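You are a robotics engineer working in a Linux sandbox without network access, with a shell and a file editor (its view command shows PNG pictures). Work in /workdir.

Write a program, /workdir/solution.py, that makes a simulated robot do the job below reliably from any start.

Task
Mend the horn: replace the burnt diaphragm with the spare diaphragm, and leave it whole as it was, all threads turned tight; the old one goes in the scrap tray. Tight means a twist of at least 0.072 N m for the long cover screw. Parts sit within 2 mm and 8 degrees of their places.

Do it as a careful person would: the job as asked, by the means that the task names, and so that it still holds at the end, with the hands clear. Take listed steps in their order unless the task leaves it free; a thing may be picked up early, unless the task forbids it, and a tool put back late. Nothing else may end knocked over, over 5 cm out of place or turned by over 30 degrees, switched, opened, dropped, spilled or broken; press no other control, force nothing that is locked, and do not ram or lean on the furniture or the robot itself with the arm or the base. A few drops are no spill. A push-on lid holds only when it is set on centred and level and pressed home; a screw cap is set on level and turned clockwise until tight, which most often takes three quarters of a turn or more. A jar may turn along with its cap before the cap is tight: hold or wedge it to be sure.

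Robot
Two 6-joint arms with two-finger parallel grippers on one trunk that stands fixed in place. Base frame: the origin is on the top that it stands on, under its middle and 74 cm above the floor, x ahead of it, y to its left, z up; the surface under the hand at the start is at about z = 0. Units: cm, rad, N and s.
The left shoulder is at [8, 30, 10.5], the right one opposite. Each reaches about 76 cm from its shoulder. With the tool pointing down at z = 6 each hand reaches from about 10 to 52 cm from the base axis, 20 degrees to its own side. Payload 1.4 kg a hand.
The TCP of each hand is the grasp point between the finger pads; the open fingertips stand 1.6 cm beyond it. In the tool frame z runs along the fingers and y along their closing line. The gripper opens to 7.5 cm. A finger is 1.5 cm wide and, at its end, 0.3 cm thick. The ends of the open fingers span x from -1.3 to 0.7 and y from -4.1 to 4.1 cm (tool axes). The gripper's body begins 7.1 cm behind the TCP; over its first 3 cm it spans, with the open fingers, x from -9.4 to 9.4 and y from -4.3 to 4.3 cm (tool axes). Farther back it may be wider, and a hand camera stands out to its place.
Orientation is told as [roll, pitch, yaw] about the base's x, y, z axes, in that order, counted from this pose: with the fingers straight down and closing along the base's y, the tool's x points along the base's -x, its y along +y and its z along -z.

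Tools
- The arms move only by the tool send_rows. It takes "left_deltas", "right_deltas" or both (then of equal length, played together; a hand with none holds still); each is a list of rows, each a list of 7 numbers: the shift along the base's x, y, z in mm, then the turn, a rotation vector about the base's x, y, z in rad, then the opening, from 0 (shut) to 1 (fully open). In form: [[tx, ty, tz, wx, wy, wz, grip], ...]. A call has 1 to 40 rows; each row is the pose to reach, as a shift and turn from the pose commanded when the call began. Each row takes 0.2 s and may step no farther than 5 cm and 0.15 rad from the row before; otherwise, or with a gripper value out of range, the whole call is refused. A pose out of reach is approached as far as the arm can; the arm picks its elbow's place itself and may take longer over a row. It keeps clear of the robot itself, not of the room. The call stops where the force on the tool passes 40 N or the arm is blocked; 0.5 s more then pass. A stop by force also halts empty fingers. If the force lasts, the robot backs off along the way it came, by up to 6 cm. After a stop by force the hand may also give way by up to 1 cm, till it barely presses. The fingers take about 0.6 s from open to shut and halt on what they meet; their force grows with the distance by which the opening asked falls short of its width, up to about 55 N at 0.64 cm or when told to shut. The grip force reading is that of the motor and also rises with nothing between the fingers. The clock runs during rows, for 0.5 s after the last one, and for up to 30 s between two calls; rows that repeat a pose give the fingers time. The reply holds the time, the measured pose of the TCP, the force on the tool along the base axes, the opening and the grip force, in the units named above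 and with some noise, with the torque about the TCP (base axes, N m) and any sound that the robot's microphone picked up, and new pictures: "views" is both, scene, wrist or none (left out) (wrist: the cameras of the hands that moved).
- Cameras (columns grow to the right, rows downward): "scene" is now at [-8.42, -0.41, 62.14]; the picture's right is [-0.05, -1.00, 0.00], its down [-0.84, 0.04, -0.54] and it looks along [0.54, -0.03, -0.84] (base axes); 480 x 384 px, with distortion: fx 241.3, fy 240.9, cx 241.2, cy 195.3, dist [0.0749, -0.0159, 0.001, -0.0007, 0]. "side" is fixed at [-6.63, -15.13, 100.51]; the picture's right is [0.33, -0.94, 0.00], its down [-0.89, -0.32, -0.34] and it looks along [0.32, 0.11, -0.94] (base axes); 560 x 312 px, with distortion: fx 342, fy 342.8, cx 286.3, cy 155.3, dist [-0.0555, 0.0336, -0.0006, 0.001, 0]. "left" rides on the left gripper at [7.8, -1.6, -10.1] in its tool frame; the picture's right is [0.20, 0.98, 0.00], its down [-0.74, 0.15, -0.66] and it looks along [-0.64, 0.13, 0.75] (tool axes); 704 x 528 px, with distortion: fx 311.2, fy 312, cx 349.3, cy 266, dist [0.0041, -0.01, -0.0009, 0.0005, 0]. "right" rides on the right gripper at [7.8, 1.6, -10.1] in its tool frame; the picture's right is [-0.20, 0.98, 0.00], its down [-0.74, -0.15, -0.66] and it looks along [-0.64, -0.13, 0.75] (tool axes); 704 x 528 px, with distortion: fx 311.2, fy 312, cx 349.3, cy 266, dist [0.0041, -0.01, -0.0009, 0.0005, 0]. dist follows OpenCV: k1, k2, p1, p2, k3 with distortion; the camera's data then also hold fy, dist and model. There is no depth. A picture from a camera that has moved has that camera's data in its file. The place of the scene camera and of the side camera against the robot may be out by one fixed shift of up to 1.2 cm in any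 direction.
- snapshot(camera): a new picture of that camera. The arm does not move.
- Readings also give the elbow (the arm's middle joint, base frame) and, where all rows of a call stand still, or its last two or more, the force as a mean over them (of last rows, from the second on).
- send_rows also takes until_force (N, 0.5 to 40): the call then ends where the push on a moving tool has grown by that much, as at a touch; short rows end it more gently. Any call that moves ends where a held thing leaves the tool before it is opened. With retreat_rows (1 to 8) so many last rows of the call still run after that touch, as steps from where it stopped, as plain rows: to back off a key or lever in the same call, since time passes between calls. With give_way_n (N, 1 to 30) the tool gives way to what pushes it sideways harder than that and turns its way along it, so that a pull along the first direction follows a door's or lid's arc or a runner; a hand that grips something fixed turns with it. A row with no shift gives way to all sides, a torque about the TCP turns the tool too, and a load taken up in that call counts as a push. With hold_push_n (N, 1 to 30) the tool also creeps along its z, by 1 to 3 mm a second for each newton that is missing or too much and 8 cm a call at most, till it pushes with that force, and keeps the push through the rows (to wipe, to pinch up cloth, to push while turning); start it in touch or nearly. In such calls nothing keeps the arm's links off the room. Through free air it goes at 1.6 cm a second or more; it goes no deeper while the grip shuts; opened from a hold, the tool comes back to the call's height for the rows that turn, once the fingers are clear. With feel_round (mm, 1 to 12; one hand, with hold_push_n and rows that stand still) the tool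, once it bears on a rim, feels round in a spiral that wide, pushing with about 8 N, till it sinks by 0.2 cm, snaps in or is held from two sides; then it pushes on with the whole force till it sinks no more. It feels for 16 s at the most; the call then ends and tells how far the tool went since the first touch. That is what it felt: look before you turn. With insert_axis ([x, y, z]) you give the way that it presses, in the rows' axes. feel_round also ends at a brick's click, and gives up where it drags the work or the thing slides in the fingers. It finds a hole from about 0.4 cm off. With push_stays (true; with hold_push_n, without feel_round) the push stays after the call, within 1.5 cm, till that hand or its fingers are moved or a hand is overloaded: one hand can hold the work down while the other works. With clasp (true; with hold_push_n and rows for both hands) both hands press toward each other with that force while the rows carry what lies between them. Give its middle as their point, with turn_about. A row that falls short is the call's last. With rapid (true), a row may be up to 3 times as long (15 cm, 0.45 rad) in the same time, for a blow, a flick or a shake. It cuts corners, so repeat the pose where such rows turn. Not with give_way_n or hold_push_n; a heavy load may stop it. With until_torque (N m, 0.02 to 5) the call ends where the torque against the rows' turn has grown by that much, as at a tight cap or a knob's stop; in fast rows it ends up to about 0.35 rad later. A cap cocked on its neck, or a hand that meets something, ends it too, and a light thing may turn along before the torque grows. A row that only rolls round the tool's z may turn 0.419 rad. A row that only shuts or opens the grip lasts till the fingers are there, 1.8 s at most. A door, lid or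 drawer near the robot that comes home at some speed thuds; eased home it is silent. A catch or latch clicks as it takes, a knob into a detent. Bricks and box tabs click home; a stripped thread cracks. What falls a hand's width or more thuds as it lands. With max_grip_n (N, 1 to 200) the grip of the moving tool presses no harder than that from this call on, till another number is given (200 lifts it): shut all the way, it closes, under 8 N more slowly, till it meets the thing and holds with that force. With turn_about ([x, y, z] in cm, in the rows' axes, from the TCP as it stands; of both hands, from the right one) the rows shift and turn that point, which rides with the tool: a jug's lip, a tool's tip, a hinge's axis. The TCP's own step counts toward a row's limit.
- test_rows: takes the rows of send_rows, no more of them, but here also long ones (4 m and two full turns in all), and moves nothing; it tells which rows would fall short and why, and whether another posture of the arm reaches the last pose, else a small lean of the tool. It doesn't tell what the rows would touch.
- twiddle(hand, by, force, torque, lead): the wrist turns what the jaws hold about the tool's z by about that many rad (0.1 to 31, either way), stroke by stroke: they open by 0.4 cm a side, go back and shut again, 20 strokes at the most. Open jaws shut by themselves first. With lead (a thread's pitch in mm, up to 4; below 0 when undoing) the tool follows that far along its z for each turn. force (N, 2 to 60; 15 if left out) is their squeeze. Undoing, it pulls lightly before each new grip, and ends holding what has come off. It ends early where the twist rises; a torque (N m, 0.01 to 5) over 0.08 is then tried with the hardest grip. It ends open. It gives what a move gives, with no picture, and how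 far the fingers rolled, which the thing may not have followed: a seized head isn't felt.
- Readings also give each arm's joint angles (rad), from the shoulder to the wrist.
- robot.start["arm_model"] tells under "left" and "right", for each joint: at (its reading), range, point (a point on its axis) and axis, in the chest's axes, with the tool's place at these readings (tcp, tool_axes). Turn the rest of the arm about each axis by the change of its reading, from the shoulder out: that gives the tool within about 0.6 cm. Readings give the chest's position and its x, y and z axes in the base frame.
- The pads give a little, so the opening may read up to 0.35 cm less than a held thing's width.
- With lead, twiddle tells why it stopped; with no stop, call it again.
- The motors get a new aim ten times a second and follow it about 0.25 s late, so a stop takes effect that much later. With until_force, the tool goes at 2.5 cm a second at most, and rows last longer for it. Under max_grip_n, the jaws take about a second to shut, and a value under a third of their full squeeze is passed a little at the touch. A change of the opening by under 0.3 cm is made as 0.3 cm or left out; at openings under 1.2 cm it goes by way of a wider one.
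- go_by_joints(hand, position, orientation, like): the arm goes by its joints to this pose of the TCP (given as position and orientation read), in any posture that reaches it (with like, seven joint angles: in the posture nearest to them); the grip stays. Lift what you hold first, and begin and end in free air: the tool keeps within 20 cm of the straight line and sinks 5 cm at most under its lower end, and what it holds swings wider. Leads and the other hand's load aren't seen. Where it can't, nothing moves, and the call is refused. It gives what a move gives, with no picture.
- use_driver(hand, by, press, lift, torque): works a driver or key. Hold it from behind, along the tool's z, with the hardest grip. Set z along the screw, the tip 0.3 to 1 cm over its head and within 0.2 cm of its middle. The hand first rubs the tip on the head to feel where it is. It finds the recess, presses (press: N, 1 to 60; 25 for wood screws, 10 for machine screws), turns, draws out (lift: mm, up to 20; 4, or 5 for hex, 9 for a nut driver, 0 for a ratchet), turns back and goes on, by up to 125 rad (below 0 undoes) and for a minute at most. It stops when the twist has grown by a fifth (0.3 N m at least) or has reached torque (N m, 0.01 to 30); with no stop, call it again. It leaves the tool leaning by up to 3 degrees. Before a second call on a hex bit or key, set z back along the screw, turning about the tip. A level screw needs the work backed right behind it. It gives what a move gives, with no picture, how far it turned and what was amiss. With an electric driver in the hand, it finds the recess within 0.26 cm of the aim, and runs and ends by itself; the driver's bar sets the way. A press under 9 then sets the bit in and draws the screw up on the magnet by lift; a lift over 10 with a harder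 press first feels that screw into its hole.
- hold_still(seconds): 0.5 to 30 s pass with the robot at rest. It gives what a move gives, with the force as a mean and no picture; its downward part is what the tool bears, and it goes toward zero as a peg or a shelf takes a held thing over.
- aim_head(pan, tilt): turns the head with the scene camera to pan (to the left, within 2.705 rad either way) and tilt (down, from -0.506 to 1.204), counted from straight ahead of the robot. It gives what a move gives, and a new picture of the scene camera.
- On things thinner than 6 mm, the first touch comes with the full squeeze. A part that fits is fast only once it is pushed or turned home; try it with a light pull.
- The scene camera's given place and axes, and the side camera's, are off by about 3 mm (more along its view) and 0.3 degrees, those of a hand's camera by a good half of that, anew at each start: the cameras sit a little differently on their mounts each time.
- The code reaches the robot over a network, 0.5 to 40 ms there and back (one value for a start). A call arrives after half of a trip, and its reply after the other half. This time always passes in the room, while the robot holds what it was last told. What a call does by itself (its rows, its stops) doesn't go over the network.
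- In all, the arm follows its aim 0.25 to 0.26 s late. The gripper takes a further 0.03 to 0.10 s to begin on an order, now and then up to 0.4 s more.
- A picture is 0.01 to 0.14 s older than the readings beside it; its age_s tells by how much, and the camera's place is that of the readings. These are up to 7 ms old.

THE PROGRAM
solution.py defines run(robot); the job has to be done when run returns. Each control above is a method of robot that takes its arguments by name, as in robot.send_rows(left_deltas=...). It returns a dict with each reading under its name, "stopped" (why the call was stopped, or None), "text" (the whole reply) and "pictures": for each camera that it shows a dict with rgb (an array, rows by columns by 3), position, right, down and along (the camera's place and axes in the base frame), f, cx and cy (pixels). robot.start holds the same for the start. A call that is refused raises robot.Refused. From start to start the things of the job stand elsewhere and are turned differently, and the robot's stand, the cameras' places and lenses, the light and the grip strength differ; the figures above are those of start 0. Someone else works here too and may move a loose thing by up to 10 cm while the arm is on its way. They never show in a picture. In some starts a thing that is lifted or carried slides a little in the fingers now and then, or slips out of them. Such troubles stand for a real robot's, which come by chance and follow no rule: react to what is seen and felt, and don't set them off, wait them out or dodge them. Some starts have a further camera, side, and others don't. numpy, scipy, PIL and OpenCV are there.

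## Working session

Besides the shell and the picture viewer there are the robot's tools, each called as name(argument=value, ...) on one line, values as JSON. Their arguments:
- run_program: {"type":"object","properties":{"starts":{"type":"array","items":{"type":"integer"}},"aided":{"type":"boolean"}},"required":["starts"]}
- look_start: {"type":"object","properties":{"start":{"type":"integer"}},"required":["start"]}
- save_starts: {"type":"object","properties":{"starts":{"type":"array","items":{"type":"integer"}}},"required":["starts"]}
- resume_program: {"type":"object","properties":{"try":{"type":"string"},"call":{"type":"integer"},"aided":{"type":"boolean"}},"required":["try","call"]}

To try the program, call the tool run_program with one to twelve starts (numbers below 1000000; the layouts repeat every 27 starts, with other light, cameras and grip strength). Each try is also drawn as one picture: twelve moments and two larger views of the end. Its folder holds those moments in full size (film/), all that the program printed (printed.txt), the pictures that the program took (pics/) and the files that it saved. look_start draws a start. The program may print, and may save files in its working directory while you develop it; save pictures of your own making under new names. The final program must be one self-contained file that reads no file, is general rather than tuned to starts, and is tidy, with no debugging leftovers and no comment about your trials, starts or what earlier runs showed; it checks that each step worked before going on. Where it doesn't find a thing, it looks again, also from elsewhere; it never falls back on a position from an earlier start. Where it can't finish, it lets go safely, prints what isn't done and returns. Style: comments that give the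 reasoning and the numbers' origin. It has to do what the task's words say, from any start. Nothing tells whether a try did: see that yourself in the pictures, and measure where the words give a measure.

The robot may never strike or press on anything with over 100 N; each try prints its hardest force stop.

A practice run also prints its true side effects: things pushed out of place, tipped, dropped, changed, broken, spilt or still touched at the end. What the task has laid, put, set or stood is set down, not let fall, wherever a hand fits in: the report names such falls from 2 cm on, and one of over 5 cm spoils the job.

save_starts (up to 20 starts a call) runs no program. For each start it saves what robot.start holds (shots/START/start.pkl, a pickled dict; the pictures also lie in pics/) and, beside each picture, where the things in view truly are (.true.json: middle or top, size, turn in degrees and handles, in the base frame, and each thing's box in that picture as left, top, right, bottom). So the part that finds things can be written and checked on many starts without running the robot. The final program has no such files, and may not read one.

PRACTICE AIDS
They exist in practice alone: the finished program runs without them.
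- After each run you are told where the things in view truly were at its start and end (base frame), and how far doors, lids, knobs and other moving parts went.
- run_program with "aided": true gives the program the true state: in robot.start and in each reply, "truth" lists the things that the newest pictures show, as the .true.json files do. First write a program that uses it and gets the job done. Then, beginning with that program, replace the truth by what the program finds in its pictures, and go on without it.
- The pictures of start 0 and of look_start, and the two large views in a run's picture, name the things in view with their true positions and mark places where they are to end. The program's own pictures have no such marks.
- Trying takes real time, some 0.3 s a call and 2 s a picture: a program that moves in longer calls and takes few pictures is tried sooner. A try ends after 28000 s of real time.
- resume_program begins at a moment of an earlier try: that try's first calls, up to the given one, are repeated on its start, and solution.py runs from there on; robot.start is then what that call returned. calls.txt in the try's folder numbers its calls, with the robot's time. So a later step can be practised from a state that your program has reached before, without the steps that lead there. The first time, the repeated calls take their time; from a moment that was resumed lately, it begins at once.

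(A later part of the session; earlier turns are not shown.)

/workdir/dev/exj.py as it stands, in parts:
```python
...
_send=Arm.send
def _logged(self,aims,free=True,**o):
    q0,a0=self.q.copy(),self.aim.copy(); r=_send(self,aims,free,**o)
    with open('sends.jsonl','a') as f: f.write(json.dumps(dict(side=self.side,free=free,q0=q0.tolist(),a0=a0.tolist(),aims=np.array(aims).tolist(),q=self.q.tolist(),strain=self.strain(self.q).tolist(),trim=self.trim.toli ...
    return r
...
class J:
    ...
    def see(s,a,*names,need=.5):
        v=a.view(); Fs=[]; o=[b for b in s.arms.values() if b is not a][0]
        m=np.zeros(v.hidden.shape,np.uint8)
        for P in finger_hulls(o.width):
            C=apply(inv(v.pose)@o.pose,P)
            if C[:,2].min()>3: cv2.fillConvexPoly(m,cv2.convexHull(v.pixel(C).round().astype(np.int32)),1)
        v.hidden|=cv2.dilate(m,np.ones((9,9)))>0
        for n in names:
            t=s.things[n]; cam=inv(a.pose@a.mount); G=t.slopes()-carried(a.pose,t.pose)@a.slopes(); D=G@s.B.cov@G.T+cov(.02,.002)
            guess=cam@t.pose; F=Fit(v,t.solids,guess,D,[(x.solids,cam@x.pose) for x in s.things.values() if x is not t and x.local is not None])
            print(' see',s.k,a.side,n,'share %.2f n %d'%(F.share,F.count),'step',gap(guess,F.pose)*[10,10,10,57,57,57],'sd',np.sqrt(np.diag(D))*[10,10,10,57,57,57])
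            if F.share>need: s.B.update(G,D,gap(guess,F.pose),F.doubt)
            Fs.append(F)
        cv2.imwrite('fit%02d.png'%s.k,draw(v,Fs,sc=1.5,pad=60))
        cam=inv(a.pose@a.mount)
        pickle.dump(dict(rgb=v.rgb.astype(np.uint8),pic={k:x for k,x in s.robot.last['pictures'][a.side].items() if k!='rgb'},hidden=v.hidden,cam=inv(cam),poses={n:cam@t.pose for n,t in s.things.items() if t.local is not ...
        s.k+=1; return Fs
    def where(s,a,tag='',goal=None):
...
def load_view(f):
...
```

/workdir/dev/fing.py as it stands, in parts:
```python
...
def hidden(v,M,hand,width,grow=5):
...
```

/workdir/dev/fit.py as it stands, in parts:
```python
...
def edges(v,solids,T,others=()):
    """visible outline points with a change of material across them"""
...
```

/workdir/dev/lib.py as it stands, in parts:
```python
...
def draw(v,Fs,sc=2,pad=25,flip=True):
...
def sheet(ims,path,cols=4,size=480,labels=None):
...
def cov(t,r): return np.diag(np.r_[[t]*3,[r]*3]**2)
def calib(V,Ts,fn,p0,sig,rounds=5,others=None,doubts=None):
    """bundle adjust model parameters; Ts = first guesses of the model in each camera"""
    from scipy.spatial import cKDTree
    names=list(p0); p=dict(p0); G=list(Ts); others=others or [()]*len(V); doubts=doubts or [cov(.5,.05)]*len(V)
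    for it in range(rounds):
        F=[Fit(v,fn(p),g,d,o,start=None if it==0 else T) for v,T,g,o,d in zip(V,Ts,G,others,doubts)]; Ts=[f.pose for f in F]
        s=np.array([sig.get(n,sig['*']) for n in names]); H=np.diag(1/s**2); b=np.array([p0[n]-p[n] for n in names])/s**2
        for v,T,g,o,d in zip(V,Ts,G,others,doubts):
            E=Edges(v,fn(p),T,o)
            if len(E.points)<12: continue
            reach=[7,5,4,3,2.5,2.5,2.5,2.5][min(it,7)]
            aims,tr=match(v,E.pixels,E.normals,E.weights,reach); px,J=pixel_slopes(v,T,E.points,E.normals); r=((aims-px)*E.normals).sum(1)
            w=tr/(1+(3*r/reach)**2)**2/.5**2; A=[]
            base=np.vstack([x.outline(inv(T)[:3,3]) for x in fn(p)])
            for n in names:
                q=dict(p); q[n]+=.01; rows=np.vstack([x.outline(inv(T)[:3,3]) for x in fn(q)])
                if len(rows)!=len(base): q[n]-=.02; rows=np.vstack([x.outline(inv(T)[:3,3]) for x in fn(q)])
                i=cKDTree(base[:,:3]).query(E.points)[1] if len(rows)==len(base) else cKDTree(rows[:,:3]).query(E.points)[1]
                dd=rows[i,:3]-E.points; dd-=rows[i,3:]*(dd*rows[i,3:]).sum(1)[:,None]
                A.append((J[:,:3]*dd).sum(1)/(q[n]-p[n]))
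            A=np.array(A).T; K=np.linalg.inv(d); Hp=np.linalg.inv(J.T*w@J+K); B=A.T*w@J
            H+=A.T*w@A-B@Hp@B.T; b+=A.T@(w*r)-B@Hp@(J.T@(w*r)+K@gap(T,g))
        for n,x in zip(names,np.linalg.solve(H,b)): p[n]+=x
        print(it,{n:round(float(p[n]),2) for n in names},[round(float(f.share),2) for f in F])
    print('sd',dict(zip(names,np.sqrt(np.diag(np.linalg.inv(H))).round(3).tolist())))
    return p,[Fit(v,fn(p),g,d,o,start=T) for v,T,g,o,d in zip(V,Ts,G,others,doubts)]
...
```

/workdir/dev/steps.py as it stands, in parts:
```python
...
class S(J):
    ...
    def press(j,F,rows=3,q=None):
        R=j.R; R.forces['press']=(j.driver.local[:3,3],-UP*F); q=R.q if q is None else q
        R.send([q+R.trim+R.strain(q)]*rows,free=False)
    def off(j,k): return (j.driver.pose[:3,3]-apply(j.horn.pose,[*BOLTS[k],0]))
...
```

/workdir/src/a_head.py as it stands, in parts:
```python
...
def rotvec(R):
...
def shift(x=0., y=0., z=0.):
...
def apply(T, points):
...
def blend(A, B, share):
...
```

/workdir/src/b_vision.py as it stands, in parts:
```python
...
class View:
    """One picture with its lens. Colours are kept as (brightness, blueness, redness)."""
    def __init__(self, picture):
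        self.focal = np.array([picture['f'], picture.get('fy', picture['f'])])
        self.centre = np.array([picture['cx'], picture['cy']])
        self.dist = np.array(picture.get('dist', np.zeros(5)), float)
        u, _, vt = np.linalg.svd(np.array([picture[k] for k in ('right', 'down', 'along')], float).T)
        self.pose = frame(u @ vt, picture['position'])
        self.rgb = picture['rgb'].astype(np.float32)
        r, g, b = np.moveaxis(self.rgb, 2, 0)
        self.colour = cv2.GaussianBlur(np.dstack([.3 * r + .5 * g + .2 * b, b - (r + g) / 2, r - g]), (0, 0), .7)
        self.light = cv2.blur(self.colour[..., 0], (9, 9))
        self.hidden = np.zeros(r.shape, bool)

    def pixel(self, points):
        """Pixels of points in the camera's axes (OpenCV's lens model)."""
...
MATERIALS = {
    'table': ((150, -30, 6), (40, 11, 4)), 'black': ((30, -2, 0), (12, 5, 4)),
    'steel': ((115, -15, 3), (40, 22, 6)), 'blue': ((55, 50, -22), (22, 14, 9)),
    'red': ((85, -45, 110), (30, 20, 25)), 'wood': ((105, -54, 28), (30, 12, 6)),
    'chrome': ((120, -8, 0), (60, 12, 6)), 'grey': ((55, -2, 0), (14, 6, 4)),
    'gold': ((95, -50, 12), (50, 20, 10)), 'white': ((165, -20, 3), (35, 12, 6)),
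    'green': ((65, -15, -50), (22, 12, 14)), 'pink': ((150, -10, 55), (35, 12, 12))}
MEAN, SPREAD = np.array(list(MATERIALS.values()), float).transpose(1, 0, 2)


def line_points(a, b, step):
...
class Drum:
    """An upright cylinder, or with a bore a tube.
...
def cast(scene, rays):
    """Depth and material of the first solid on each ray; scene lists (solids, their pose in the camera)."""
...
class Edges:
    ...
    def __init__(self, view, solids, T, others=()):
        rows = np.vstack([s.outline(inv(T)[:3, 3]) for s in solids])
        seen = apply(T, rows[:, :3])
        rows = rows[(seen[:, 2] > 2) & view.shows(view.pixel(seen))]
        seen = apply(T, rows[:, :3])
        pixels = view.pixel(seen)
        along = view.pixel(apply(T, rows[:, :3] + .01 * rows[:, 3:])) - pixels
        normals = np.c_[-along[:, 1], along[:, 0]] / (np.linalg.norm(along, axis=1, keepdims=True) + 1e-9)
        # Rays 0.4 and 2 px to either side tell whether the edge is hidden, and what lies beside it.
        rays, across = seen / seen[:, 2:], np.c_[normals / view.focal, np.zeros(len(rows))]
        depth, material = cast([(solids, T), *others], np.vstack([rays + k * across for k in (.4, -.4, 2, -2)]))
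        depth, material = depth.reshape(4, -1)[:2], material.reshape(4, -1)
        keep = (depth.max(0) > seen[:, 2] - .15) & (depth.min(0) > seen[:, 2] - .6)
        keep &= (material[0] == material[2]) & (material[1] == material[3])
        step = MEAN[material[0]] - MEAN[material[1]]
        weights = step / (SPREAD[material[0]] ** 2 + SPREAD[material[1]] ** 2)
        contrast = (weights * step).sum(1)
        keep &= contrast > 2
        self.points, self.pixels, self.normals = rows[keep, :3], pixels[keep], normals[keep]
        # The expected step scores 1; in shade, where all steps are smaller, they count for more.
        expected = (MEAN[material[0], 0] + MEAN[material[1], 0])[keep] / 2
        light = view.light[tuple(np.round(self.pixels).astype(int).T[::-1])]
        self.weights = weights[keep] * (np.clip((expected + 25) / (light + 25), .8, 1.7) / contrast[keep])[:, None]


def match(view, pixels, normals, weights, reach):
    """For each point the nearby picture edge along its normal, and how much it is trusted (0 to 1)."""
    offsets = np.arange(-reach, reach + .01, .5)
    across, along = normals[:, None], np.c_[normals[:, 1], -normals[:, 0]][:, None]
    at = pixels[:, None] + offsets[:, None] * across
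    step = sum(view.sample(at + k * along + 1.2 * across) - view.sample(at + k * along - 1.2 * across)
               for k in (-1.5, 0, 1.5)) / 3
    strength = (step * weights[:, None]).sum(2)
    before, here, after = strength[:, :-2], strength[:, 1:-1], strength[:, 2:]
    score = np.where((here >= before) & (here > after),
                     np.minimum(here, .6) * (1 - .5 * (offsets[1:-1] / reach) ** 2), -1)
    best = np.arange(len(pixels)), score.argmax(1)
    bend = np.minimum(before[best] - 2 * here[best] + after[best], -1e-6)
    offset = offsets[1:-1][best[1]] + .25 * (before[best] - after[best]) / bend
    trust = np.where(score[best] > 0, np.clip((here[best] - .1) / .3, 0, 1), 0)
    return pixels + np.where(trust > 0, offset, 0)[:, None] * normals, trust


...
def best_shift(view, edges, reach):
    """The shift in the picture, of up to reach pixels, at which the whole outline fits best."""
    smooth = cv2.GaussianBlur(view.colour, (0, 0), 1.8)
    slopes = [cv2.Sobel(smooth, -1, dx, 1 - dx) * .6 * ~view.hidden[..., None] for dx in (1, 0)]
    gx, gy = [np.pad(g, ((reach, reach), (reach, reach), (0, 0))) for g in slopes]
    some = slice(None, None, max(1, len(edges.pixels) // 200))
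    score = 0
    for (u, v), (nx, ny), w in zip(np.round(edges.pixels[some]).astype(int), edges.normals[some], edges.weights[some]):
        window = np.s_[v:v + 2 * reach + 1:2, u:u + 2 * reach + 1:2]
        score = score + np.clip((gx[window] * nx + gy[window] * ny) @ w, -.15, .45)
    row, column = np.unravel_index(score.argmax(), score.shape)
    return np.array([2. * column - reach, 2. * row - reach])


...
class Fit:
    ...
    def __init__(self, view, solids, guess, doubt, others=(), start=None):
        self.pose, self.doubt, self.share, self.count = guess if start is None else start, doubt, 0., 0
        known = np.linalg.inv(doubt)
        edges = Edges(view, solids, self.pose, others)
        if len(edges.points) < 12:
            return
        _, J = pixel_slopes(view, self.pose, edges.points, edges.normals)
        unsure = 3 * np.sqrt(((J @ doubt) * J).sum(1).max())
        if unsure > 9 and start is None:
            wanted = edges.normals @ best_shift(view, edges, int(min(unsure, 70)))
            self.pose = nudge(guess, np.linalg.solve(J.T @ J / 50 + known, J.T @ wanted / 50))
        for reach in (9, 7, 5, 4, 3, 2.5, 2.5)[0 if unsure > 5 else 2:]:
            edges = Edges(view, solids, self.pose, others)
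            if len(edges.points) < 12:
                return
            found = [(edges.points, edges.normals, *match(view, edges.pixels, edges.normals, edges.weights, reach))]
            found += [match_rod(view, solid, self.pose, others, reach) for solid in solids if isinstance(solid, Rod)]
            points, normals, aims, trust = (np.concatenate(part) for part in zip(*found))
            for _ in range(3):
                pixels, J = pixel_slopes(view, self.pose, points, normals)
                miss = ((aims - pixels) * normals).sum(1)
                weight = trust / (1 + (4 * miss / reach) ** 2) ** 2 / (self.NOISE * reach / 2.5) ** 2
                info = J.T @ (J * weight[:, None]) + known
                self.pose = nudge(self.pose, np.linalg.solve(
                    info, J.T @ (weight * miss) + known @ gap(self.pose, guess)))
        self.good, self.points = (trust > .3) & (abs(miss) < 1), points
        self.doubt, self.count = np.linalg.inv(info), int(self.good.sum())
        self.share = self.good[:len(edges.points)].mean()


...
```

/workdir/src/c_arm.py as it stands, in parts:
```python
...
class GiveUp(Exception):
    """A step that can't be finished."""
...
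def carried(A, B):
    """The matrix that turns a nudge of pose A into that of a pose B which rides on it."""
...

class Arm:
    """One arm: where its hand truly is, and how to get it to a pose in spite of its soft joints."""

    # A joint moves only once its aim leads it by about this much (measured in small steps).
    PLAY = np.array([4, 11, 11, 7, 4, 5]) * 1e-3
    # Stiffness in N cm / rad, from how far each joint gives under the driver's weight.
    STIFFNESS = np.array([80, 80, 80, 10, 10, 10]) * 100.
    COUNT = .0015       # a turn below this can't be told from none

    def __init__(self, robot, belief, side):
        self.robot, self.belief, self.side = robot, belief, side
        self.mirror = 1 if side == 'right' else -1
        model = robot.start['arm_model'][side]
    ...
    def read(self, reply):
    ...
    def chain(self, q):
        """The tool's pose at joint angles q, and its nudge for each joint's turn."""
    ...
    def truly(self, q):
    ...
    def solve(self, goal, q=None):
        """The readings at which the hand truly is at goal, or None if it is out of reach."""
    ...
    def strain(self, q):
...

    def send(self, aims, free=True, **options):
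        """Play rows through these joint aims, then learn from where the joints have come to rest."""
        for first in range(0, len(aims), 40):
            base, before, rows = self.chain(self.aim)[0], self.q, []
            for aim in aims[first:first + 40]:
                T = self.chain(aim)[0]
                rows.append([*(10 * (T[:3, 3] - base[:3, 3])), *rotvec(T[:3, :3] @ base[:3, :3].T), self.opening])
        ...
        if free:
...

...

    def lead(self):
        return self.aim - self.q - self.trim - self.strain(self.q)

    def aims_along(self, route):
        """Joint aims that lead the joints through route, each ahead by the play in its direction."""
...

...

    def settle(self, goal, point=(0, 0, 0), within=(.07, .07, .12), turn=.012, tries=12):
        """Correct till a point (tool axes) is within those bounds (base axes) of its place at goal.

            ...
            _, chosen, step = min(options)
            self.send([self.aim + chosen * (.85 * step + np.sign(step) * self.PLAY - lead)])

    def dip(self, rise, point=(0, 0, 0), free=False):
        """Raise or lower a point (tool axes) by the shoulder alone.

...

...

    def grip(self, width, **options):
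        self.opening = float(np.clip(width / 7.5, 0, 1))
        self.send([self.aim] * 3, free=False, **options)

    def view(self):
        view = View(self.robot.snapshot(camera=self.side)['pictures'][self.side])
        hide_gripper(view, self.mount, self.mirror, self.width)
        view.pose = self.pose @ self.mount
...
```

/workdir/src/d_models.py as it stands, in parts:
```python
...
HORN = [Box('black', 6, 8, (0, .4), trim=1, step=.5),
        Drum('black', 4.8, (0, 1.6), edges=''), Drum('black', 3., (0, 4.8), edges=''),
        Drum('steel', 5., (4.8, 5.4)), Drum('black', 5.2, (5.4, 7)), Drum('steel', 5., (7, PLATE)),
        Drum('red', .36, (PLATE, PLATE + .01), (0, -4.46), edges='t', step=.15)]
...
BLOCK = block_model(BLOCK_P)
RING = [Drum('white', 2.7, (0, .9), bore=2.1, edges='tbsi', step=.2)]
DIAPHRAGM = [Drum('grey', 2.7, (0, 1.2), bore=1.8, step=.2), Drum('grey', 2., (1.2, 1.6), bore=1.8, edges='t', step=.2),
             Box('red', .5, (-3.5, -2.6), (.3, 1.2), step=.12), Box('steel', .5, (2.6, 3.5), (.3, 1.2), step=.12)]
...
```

View /workdir/v/a.png

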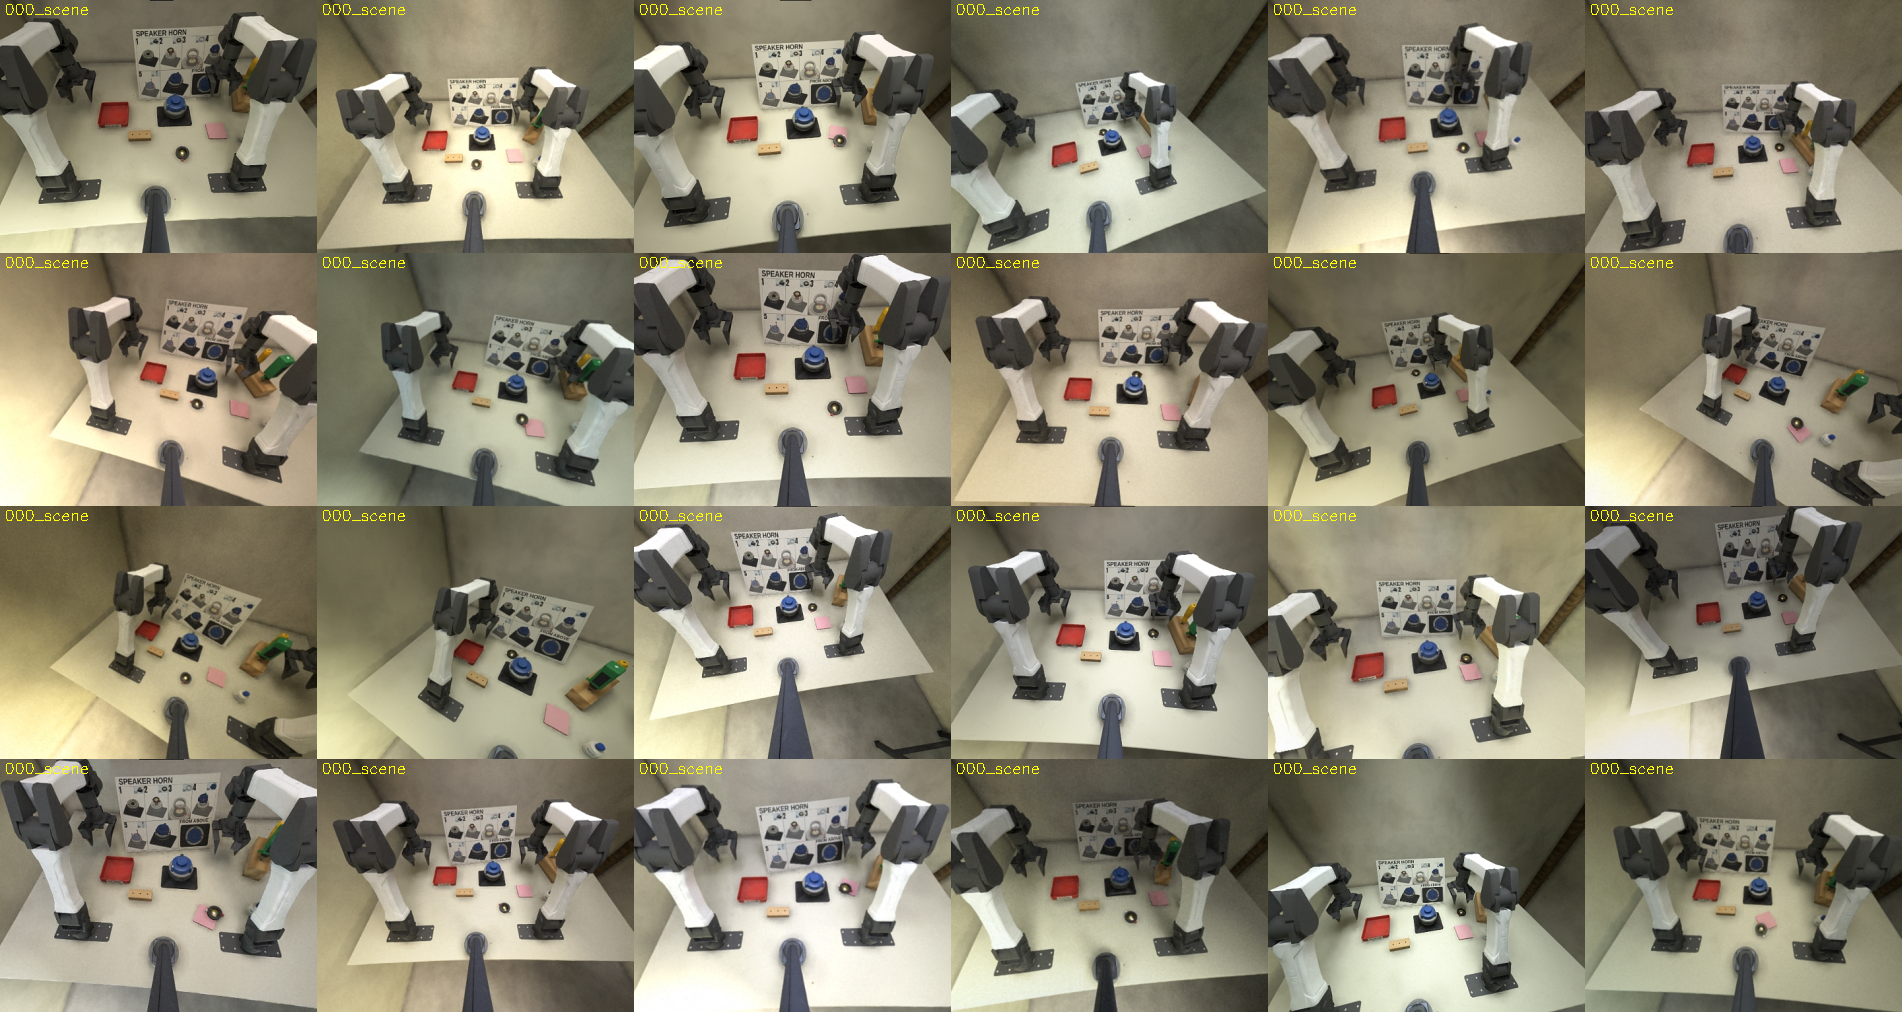

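```bash
cd /workdir; cp -r src src_old; python3 - <<'E'
import re
s=open('src/c_arm.py').read()
s=s.replace("PLAY = np.array([4, 11, 11, 7, 4, 5]) * 1e-3","PLAY = np.array([4, 13, 12, 7, 5, 5]) * 1e-3")
a=s.index("    def send(self, aims"); b=s.index("    def lead(self):")
s=s[:a]+'''    def send(self, aims, **options):
        """Play rows through these joint aims. False if the robot cut the move short."""
        for first in range(0, len(aims), 40):
            base, rows = self.chain(self.aim)[0], []
            for aim in aims[first:first + 40]:
                T = self.chain(aim)[0]
                rows.append([*(10 * (T[:3, 3] - base[:3, 3])), *rotvec(T[:3, :3] @ base[:3, :3].T), self.opening])
            self.read(self.robot.send_rows(**{self.side + '_deltas': np.array(rows).tolist()}, **options))
            self.aim = self.q.copy() if self.reply['stopped'] else aim
            if self.reply['stopped']:
                return False
        return True

    def learn(self, way):
        """After a free move: a joint that moved trails its aim by the play, one that stuck by no more."""
        lead = self.lead()
        excess = np.where(way, .5 * (lead - way * self.PLAY), lead - np.clip(lead, -self.PLAY, self.PLAY))
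        self.trim += np.clip(excess, -self.PLAY, self.PLAY)

'''+s[b:]
a=s.index("    def aims_along("); b=s.index("    def settle(")
s=s[:a]+'''    def follow(self, route):
        """Lead the joints through route, each aim ahead by the play in the joint's direction."""
        aims, lead, last, run = [], np.clip(self.lead(), -self.PLAY, self.PLAY), self.q, np.zeros(6)
        for q in route:
            step = np.where(abs(q - last) > self.COUNT / 2, q - last, 0)
            run = np.where(step * run < 0, 0, run) + step
            lead, last = np.where(step, np.sign(step) * self.PLAY, lead), last + step
            aims.append(last + lead + self.trim + self.strain(q))
        if not self.send(aims):
            return False
        self.learn(np.sign(run) * (abs(run) > 5 * self.COUNT))
        return True

    def route(self, goals, pace=2.5):
        """Joint angles along straight lines through goals, pace cm apart; None if out of reach."""
        route, q, here = [], self.q, self.pose
        for goal in goals:
            way = gap(here, goal)
            rows = int(max(np.linalg.norm(way[:3]) / pace, np.linalg.norm(way[3:]) / (.04 * pace))) + 1
            # The last row is split, so that the joints have caught up when the move ends.
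            for k in [*range(1, rows), *(rows - np.array([.4, .15, .04, 0] if goal is goals[-1] else [0]))]:
                q = self.solve(blend(here, goal, k / rows), q)
                if q is None:
                    return None
                route.append(q)
            here = goal
        return route

    def go(self, *goals, pace=2.5):
        route = self.route(goals, pace)
        if route is None:
            raise GiveUp(f'the {self.side} hand can not reach {goals[-1][:3, 3].round(1)}')
        return self.follow(route)

'''+s[b:]
s=s.replace('''            self.send([self.aim + chosen * (.85 * step + np.sign(step) * self.PLAY - lead)])
''','''            before = self.q
            self.send([self.aim + chosen * (.85 * step + np.sign(step) * self.PLAY - lead)] * 2)
            self.learn(np.sign(self.q - before) * (abs(self.q - before) > 1.5 * self.COUNT) * chosen)
''')
a=s.index("    def dip("); b=s.index("    def grip(")
s=s[:a]+'''    def lever(self, q, point):
        """How far a point (tool axes) rises for each rad of the shoulder."""
        T, J = self.truly(q)
        return T[2, :3] @ (carried(T, T @ shift(*point)) @ J)[:3, 1]

    def above(self, goal, rise, point):
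        """The pose from which a dip of that much ends at goal."""
        q = self.solve(goal)
        return shift(z=rise) @ goal if q is None else self.truly(q + SHOULDER * rise / self.lever(q, point))[0]

    def dip(self, rise, point):
        """Raise or lower a point (tool axes) by the shoulder alone; gives how far it fell short.

        The shoulder is about level with the work, so this is a nearly plumb move, and as the other
        joints stay stuck it has none of their sideways scatter. The first stage takes up the play.
        """
        lever = self.lever(self.q, point)
        goal, way = self.q[1] + rise / lever, np.sign(rise / lever)
        slack = way * self.PLAY[1] - np.clip(self.lead()[1], -self.PLAY[1], self.PLAY[1])
        for share in (max(.5, 1 - .5 / max(abs(rise), .01)), 1, 1):
            turn = share * (goal - self.q[1])
            if turn * way < self.COUNT / 2:
                break
            rows = np.linspace(0, turn, int(abs(turn * lever) / .4) + 2)[1:] + slack
            if not self.send([self.aim + SHOULDER * row for row in [*rows, rows[-1]]]):
                break
            slack = 0
        return (goal - self.q[1]) * way * abs(lever)

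'''+s[b:]
s=s.replace("self.send([self.aim] * 3, free=False, **options)","self.send([self.aim] * 3, **options)")
s=s.replace('''        view = View(self.robot.snapshot(camera=self.side)['pictures'][self.side])
''','''        self.read(self.robot.snapshot(camera=self.side))
        view = View(self.reply['pictures'][self.side])
''')
s=s.replace('''class Arm:
''','''SHOULDER = np.eye(6)[1]


class Arm:
''')
open('src/c_arm.py','w').write(s)

s=open('src/b_vision.py').read()
s=s.replace("""        self.rgb = picture['rgb'].astype(np.float32)
""","""        # Most of the brighter pixels are table; scaling them to its colour evens out light and cast.
        pixels = picture['rgb'][::4, ::4].reshape(-1, 3)
        bright = pixels[np.argsort(pixels.sum(1))[len(pixels) * 6 // 10:len(pixels) * 9 // 10]]
        self.rgb = (picture['rgb'] * ([170, 163, 135] / np.median(bright, axis=0))).astype(np.float32)
""")
s=s.replace("""        keep &= (material[0] == material[2]) & (material[1] == material[3])
""","""        keep &= (material[0] == material[2]) & (material[1] == material[3])
        shiny = keep & (material[:2] == SHINY).any(0)
""")
s=s.replace("""        keep &= contrast > 2
""","""        keep = keep & (contrast > 2) | shiny
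""")
s=s.replace("""        self.weights = weights[keep] * (np.clip((expected + 25) / (light + 25), .8, 1.7) / contrast[keep])[:, None]
""","""        self.weights = weights[keep] * (np.clip((expected + 25) / (light + 25), .8, 1.7) / (contrast[keep] + 1e-9))[:, None]
        # Bright metal may be lighter or darker than what is beside it: a step either way will do.
        self.shiny = shiny[keep]
        self.weights[self.shiny] = np.outer(5 / (light[self.shiny] + 25), [1, 0, 0])
""")
s=s.replace("def match(view, pixels, normals, weights, reach):","def match(view, pixels, normals, weights, reach, either=False):")
s=s.replace("""    strength = (step * weights[:, None]).sum(2)
""","""    strength = (step * weights[:, None]).sum(2)
    strength = np.where(np.reshape(either, (-1, 1)), abs(strength), strength)
""")
s=s.replace("*match(view, edges.pixels, edges.normals, edges.weights, reach))]","*match(view, edges.pixels, edges.normals, edges.weights, reach, edges.shiny))]")
s=s.replace("""    for (u, v), (nx, ny), w in zip(np.round(edges.pixels[some]).astype(int), edges.normals[some], edges.weights[some]):
""","""    for (u, v), (nx, ny), w, either in zip(np.round(edges.pixels[some]).astype(int), edges.normals[some],
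                                           edges.weights[some], edges.shiny[some]):
""")
s=s.replace("""        score = score + np.clip((gx[window] * nx + gy[window] * ny) @ w, -.15, .45)
""","""        step = (gx[window] * nx + gy[window] * ny) @ w
        score = score + np.clip(abs(step) if either else step, -.15, .45)
""")
s=s.replace("'white': ((165, -20, 3), (35, 12, 6))","'bright': ((145, -20, 3), (35, 12, 6))")
s=s.replace("""MEAN, SPREAD = np.array(list(MATERIALS.values()), float).transpose(1, 0, 2)
""","""MEAN, SPREAD = np.array(list(MATERIALS.values()), float).transpose(1, 0, 2)
SHINY = list(MATERIALS).index('bright')
""")
open('src/b_vision.py','w').write(s)
s=open('src/d_models.py').read()
s=s.replace("RING = [Drum('white', 2.7, (0, .9), bore=2.1, edges='tbsi', step=.2)]","RING = [Drum('bright', 2.7, (0, .9), bore=2.05, edges='tbsij', step=.2)]")
open('src/d_models.py','w').write(s)
s=open('dev/lib.py').read()
s=s.replace("match(v,E.pixels,E.normals,E.weights,reach)","match(v,E.pixels,E.normals,E.weights,reach,E.shiny)")
open('dev/lib.py','w').write(s)
s=open('dev/exj.py').read()
s=s.replace("def _logged(self,aims,free=True,**o):","def _logged(self,aims,**o):").replace("r=_send(self,aims,free,**o)","r=_send(self,aims,**o); free=0")
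s=s.replace("rgb=v.rgb.astype(np.uint8),","rgb=s.robot.last['pictures'][a.side]['rgb'],")
open('dev/exj.py','w').write(s)
s=open('dev/steps.py').read().replace(",free=False","")
open('dev/steps.py','w').write(s)
E
cat > dev/t16.py <<'E'
from exj import *
V=[load_view('runs/018_start0/view%02d.pkl'%k) for k in (0,1,2,3,4,5,6)]
fn=lambda p:[Drum('bright',p['R'],(0,p['h']),bore=p['b'],edges='tbsij',step=.2)]
oth=[[(HORN,v.d['poses']['horn']),(DIAPHRAGM,v.d['poses']['burnt'])] for v in V]
p,F=calib(V,[v.d['poses']['ring'] for v in V],fn,dict(R=2.7,h=.9,b=2.05),{'*':.1,'R':.005},others=oth,doubts=[cov(.2,.03)]*7)
for v,f in zip(V,F): print(f.share,f.count,gap(v.d['poses']['ring'],f.pose)*[10,10,10,57,57,57],np.sqrt(np.diag(f.doubt))*[10,10,10,57,57,57])
sheet([draw(v,f,sc=3) for v,f in zip(V,F)],'v/a.png',cols=4,size=450)
E
python3 dev/t16.py
```

```text
0 {'R': 2.71, 'h': 0.88, 'b': 2.05} [0.75, 0.74, 0.83, 0.72, 0.78, 0.73, 0.65]
1 {'R': 2.71, 'h': 0.88, 'b': 2.06} [0.73, 0.76, 0.87, 0.81, 0.84, 0.7, 0.64]
2 {'R': 2.71, 'h': 0.88, 'b': 2.06} [0.73, 0.78, 0.87, 0.83, 0.84, 0.71, 0.64]
3 {'R': 2.71, 'h': 0.88, 'b': 2.07} [0.75, 0.78, 0.88, 0.83, 0.84, 0.71, 0.93]
4 {'R': 2.71, 'h': 0.89, 'b': 2.07} [0.76, 0.79, 0.88, 0.83, 0.86, 0.7, 0.92]
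sd {'R': 0.005, 'h': 0.003, 'b': 0.004}
0.7598039215686274 155 [-2.05  3.78  1.98  0.03  0.18  0.  ] [0.16 0.24 0.15 0.17 0.17 1.71]
0.7857142857142857 165 [-2.21  3.75  1.87  0.01  0.08 -0.  ] [0.15 0.23 0.13 0.15 0.16 1.71]
0.875 161 [-2.73  3.71  2.63 -0.22  0.12 -0.  ] [0.19 0.28 0.16 0.15 0.16 1.71]
0.8360655737704918 153 [-2.42  3.23  2.4  -0.36  0.01  0.  ] [0.18 0.28 0.16 0.16 0.16 1.71]
0.8655913978494624 161 [-2.37  3.29  2.35 -0.26 -0.02  0.  ] [0.19 0.27 0.16 0.16 0.18 1.71]
0.6914893617021277 130 [-1.08  0.98 -0.11  0.08  0.59  0.  ] [0.22 0.35 0.21 0.2  0.21 1.71]
0.9237668161434978 206 [ 0.88  3.66  5.03 -2.03 -1.22  0.  ] [0.13 0.17 0.12 0.13 0.14 1.71]
```

View /workdir/v/a.png

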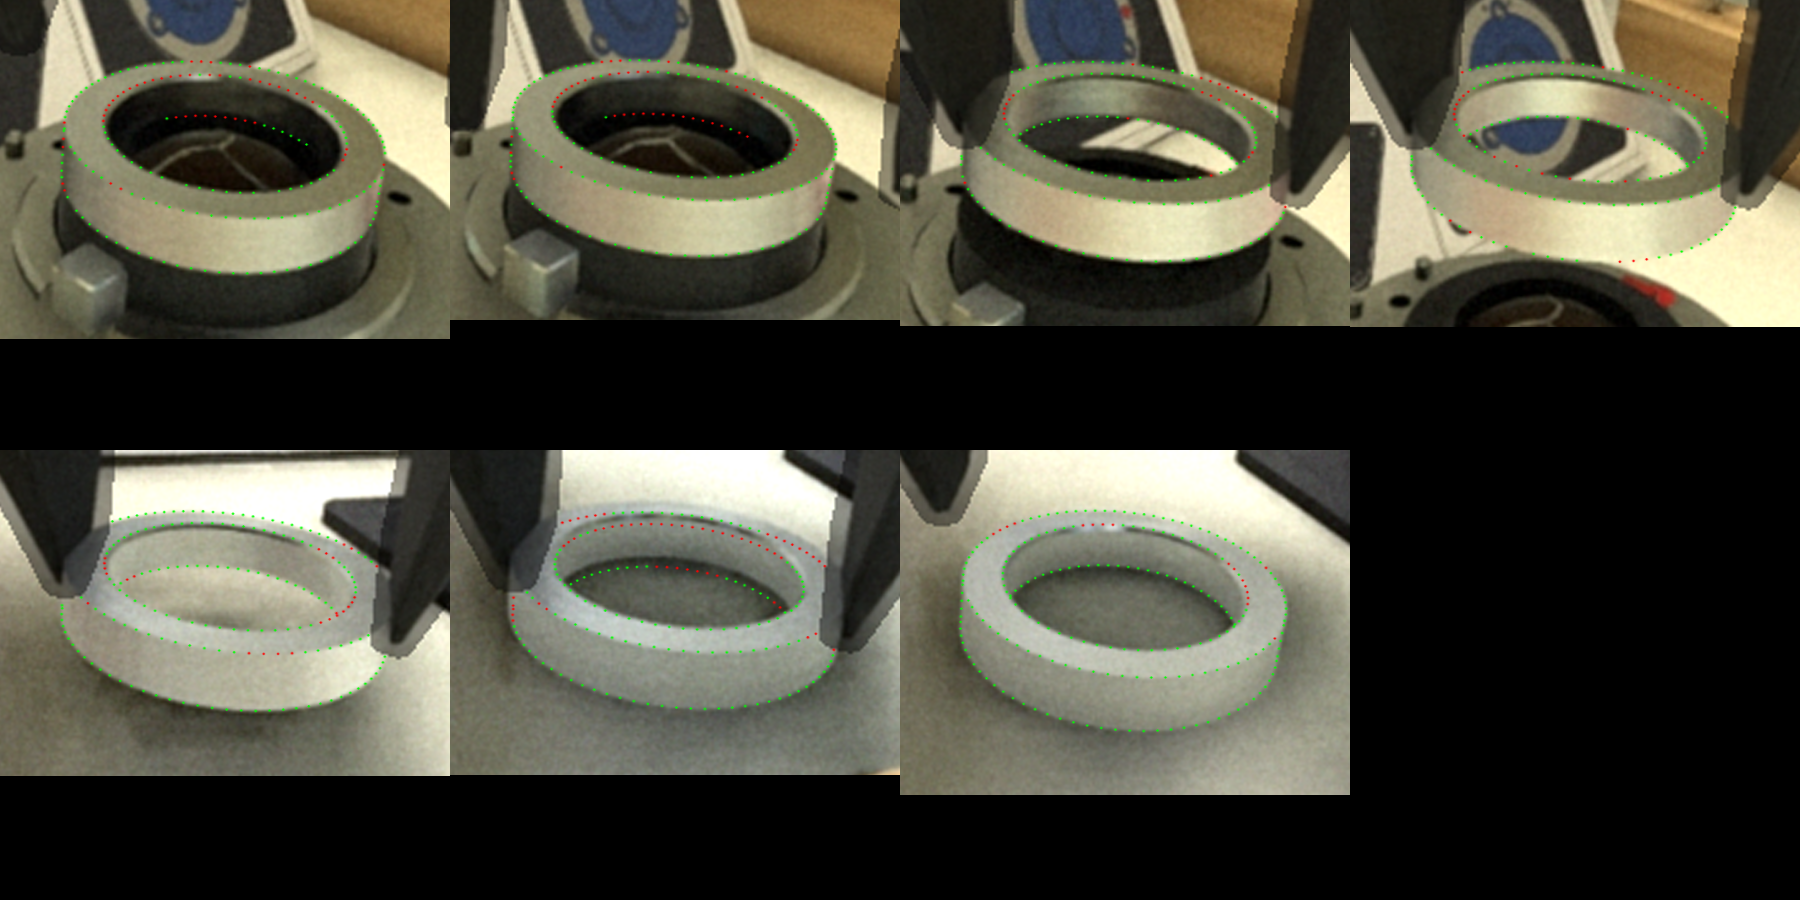

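```bash
cd /workdir; cat > dev/t16.py <<'E'
from exj import *
V=[load_view('runs/018_start0/view%02d.pkl'%k) for k in (0,1)]+[load_view('runs/017_start0/view%02d.pkl'%k) for k in (12,13,14,15)]
fn=lambda p:[Drum('bright',p['R'],(p['z'],p['h']),bore=p['b'],edges='tbsi',step=.2)]
H=[v.d['poses']['horn'] for v in V]
oth=[[(HORN,h),(DIAPHRAGM,h@shift(z=7.8))] for h in H]
p,F=calib(V,[h@shift(z=9) for h in H],fn,dict(R=2.8,h=.9,b=2.1,z=0),{'*':.1},others=oth,doubts=[cov(.02,.003)]*7,rounds=6)
for v,f,h in zip(V,F,H): print(f.share,f.count,gap(h@shift(z=9),f.pose)*[10,10,10,57,57,57])
ims=[draw(v,f,sc=3) for v,f in zip(V,F)]
V=[load_view('runs/018_start0/view%02d.pkl'%k) for k in (7,8,9,10,11,12)]
fn=lambda p:[Drum('black',p['R'],(0,p['h']),edges='tbs',step=.2),Drum('steel',3.5,(0,p['c']),bore=p['b'],edges='i',step=.2),Box('red', p['w'], (-p['t'], -2.6), (.3, p['th']), step=.12), Box('bright', p['w'], (2.6, p['t']), (.3, p['th']), step=.12)]
H=[v.d['poses']['horn'] for v in V]
oth=[[(HORN,h)] for h in H]
p,F=calib(V,[h@shift(z=7.8) for h in H],fn,dict(R=2.75,h=1.2,c=.3,b=2.85,w=.4,t=3.5,th=1.1),{'*':.1},others=oth,doubts=[cov(.02,.003)]*7,rounds=6)
for v,f,h in zip(V,F,H): print(f.share,f.count,gap(h@shift(z=7.8),f.pose)*[10,10,10,57,57,57])
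ims+=[draw(v,f,sc=3) for v,f in zip(V,F)]
sheet(ims,'v/a.png',cols=4,size=450)
E
python3 dev/t16.py
```

```text
0 {'R': 2.8, 'h': 0.87, 'b': 2.09, 'z': -0.04} [0.78, 0.82, 0.8, 0.73, 0.75, 0.8]
1 {'R': 2.8, 'h': 0.87, 'b': 2.09, 'z': -0.04} [0.79, 0.83, 0.8, 0.76, 0.77, 0.83]
2 {'R': 2.8, 'h': 0.87, 'b': 2.09, 'z': -0.04} [0.8, 0.83, 0.81, 0.76, 0.78, 0.83]
3 {'R': 2.8, 'h': 0.87, 'b': 2.09, 'z': -0.04} [0.8, 0.83, 0.81, 0.76, 0.79, 0.83]
4 {'R': 2.8, 'h': 0.87, 'b': 2.1, 'z': -0.04} [0.78, 0.82, 0.8, 0.76, 0.76, 0.82]
5 {'R': 2.8, 'h': 0.88, 'b': 2.11, 'z': -0.04} [0.78, 0.82, 0.79, 0.75, 0.74, 0.8]
sd {'R': 0.002, 'h': 0.009, 'b': 0.003, 'z': 0.01}
0.7801047120418848 149 [ 0.28  0.24 -0.14  0.02  0.1   0.  ]
0.8115183246073299 155 [ 0.14  0.15  0.01 -0.06  0.03  0.  ]
0.7875647668393783 152 [-0.06 -0.01  0.05 -0.01  0.02  0.  ]
0.746031746031746 141 [ 0.19  0.37 -0.18 -0.04  0.02  0.  ]
0.7286432160804021 145 [ 0.15  0.3   0.17 -0.01  0.1   0.  ]
0.7979274611398963 154 [ 0.15  0.42  0.13  0.01  0.04 -0.  ]
0 {'R': 2.79, 'h': 1.19, 'c': 0.3, 'b': 2.91, 'w': 0.41, 't': 3.49, 'th': 1.07} [0.43, 0.45, 0.26, 0.37, 0.36, 0.29]
1 {'R': 2.8, 'h': 1.18, 'c': 0.32, 'b': 2.93, 'w': 0.42, 't': 3.49, 'th': 1.04} [0.62, 0.64, 0.46, 0.58, 0.48, 0.28]
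2 {'R': 2.81, 'h': 1.18, 'c': 0.31, 'b': 2.93, 'w': 0.42, 't': 3.48, 'th': 1.01} [0.65, 0.64, 0.46, 0.58, 0.46, 0.26]
3 {'R': 2.8, 'h': 1.17, 'c': 0.31, 'b': 2.94, 'w': 0.42, 't': 3.48, 'th': 0.98} [0.67, 0.66, 0.48, 0.58, 0.45, 0.24]
4 {'R': 2.8, 'h': 1.17, 'c': 0.31, 'b': 2.94, 'w': 0.42, 't': 3.48, 'th': 0.96} [0.69, 0.66, 0.46, 0.59, 0.48, 0.25]
5 {'R': 2.8, 'h': 1.17, 'c': 0.31, 'b': 2.94, 'w': 0.42, 't': 3.48, 'th': 0.95} [0.72, 0.69, 0.47, 0.63, 0.5, 0.27]
sd {'R': 0.004, 'h': 0.008, 'c': 0.017, 'b': 0.014, 'w': 0.003, 't': 0.006, 'th': 0.007}
0.7286821705426356 94 [-0.21 -0.02 -0.03  0.01 -0.01 -0.06]
0.7181208053691275 107 [ 0.04  0.23 -0.18  0.02  0.02 -0.05]
0.4967741935483871 77 [-0.06  0.35 -0.11  0.06 -0.01 -0.01]
0.6530612244897959 96 [ 0.09  0.1  -0.19 -0.01  0.09 -0.02]
0.5407407407407407 73 [-0.26 -0.08  0.01 -0.13 -0.02  0.04]
0.25925925925925924 35 [ 0.03 -0.15  0.26  0.12  0.01 -0.02]
```

View /workdir/v/a.png

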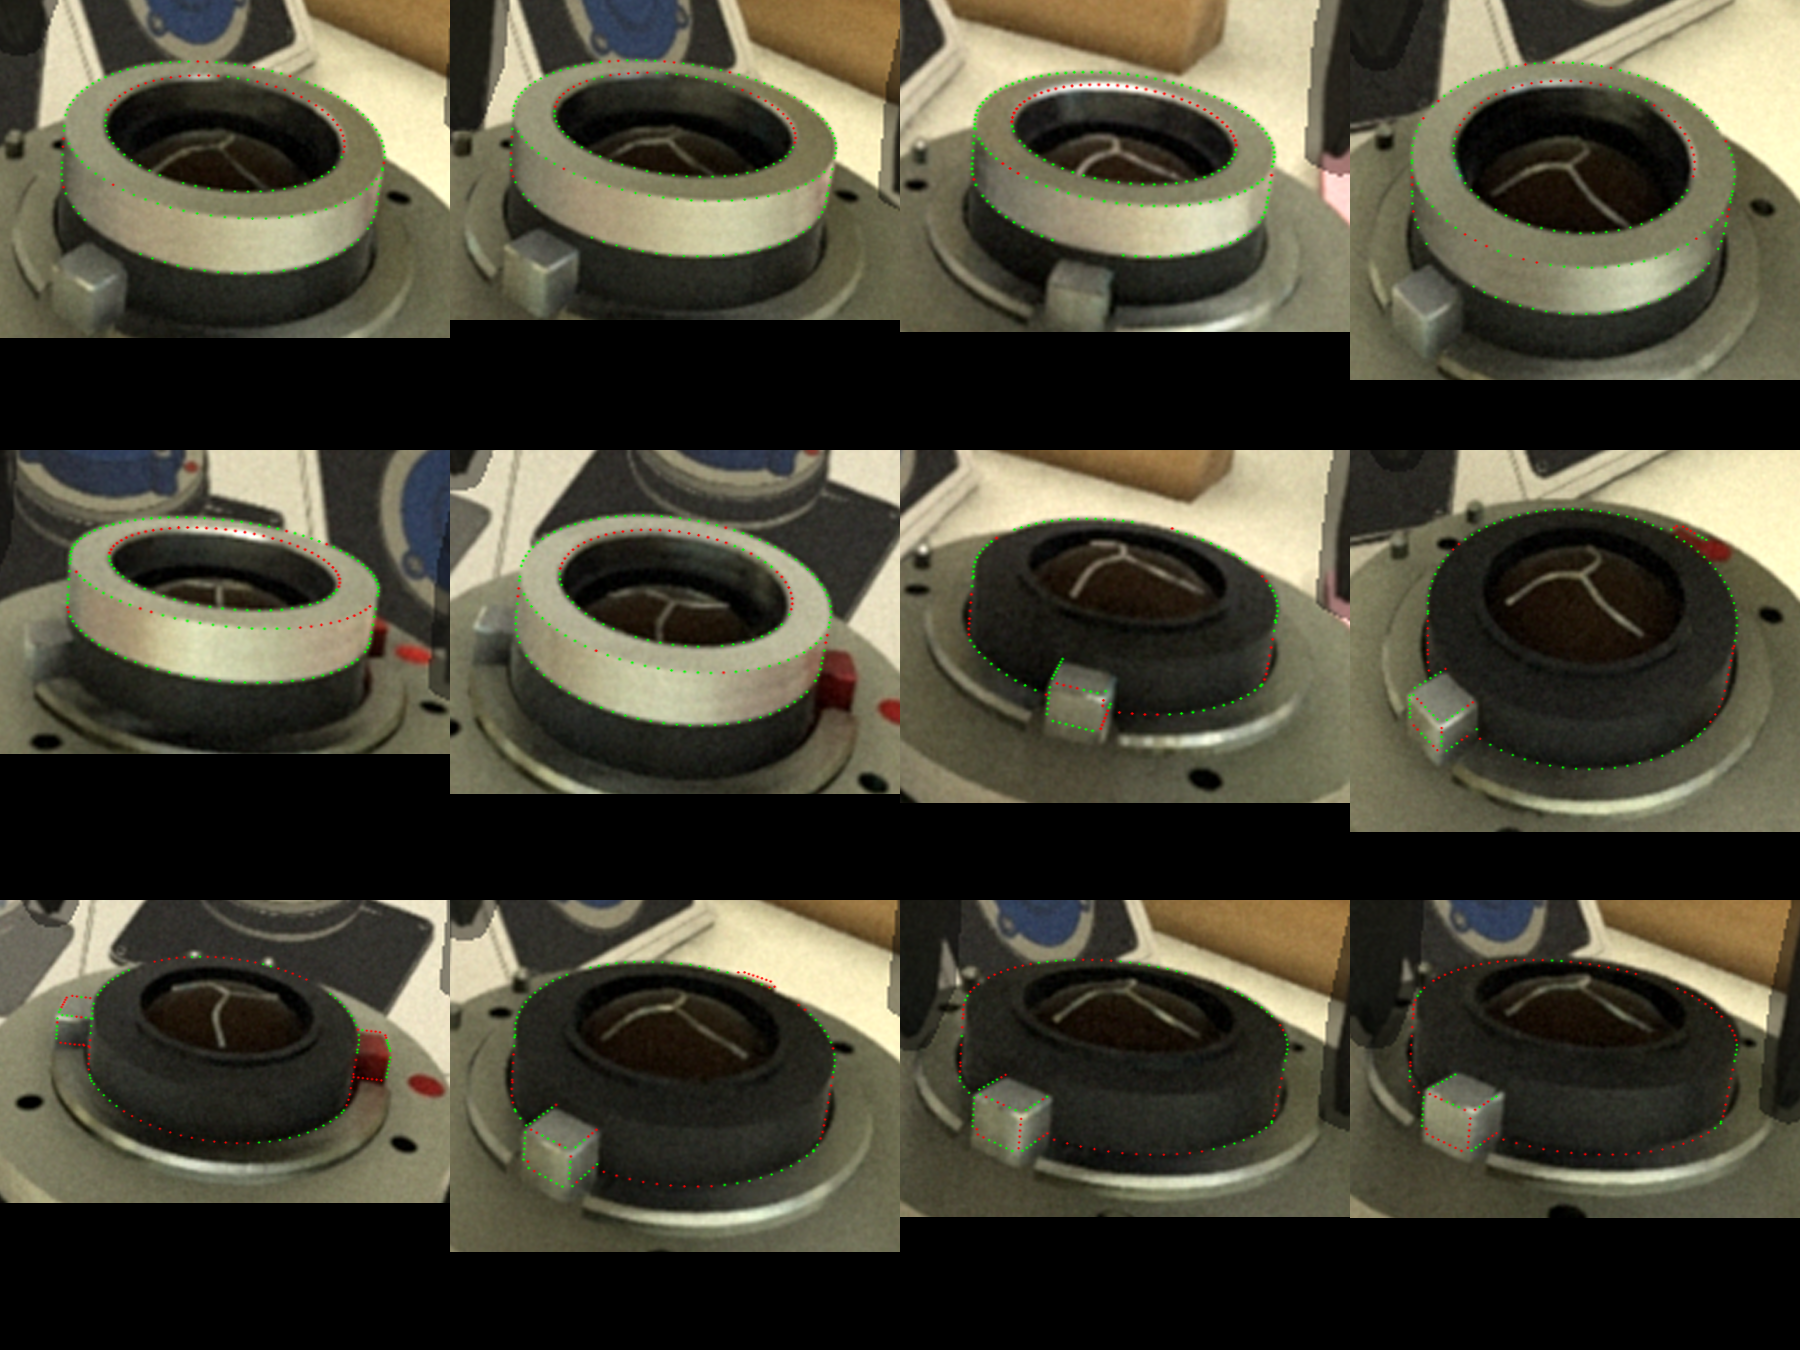

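```bash
cd /workdir; cat > dev/t17.py <<'E'
from exj import *
ims=[];lab=[]
for f in sorted(glob.glob('runs/01[2-6]_start0/view*.pkl')):
    v=load_view(f)
    if 'driver' not in v.d['poses']: continue
    T=v.d['poses']['driver']; P=apply(T,[0,0,10.4]); c=v.pixel(P[None])[0].astype(int); r=int(4.5*311/P[2])
    if not(20<c[0]<684 and 20<c[1]<508) or v.hidden[c[1],c[0]] or P[2]>32: continue
    e=inv(T)[:3,3]; key=(round(e[0]/5),round(e[1]/5),round(e[2]/5))
    if key in lab: continue
    im=v.rgb[:,:,::-1].copy()
    im=np.pad(im,((300,300),(300,300),(0,0)))[c[1]+300-r:c[1]+300+r,c[0]+300-r:c[0]+300+r]
    s=400/(2*r); im=cv2.resize(np.clip(im*1.3,0,255).astype(np.uint8),(400,400),interpolation=cv2.INTER_CUBIC)
    for y in (-3,-2,2,3):
        p=(v.pixel(apply(T,[[0,y,10.4]]))[0]-c+r+.5)*s; cv2.circle(im,tuple(p.astype(int)),2,(255,0,255),-1)
    ims.append(im[::-1,::-1]); lab.append(key)
print(len(ims)); sheet(ims[:12],'v/a.png',cols=4,size=400,labels=lab[:12])
E
python3 dev/t17.py
```

```text
9
```

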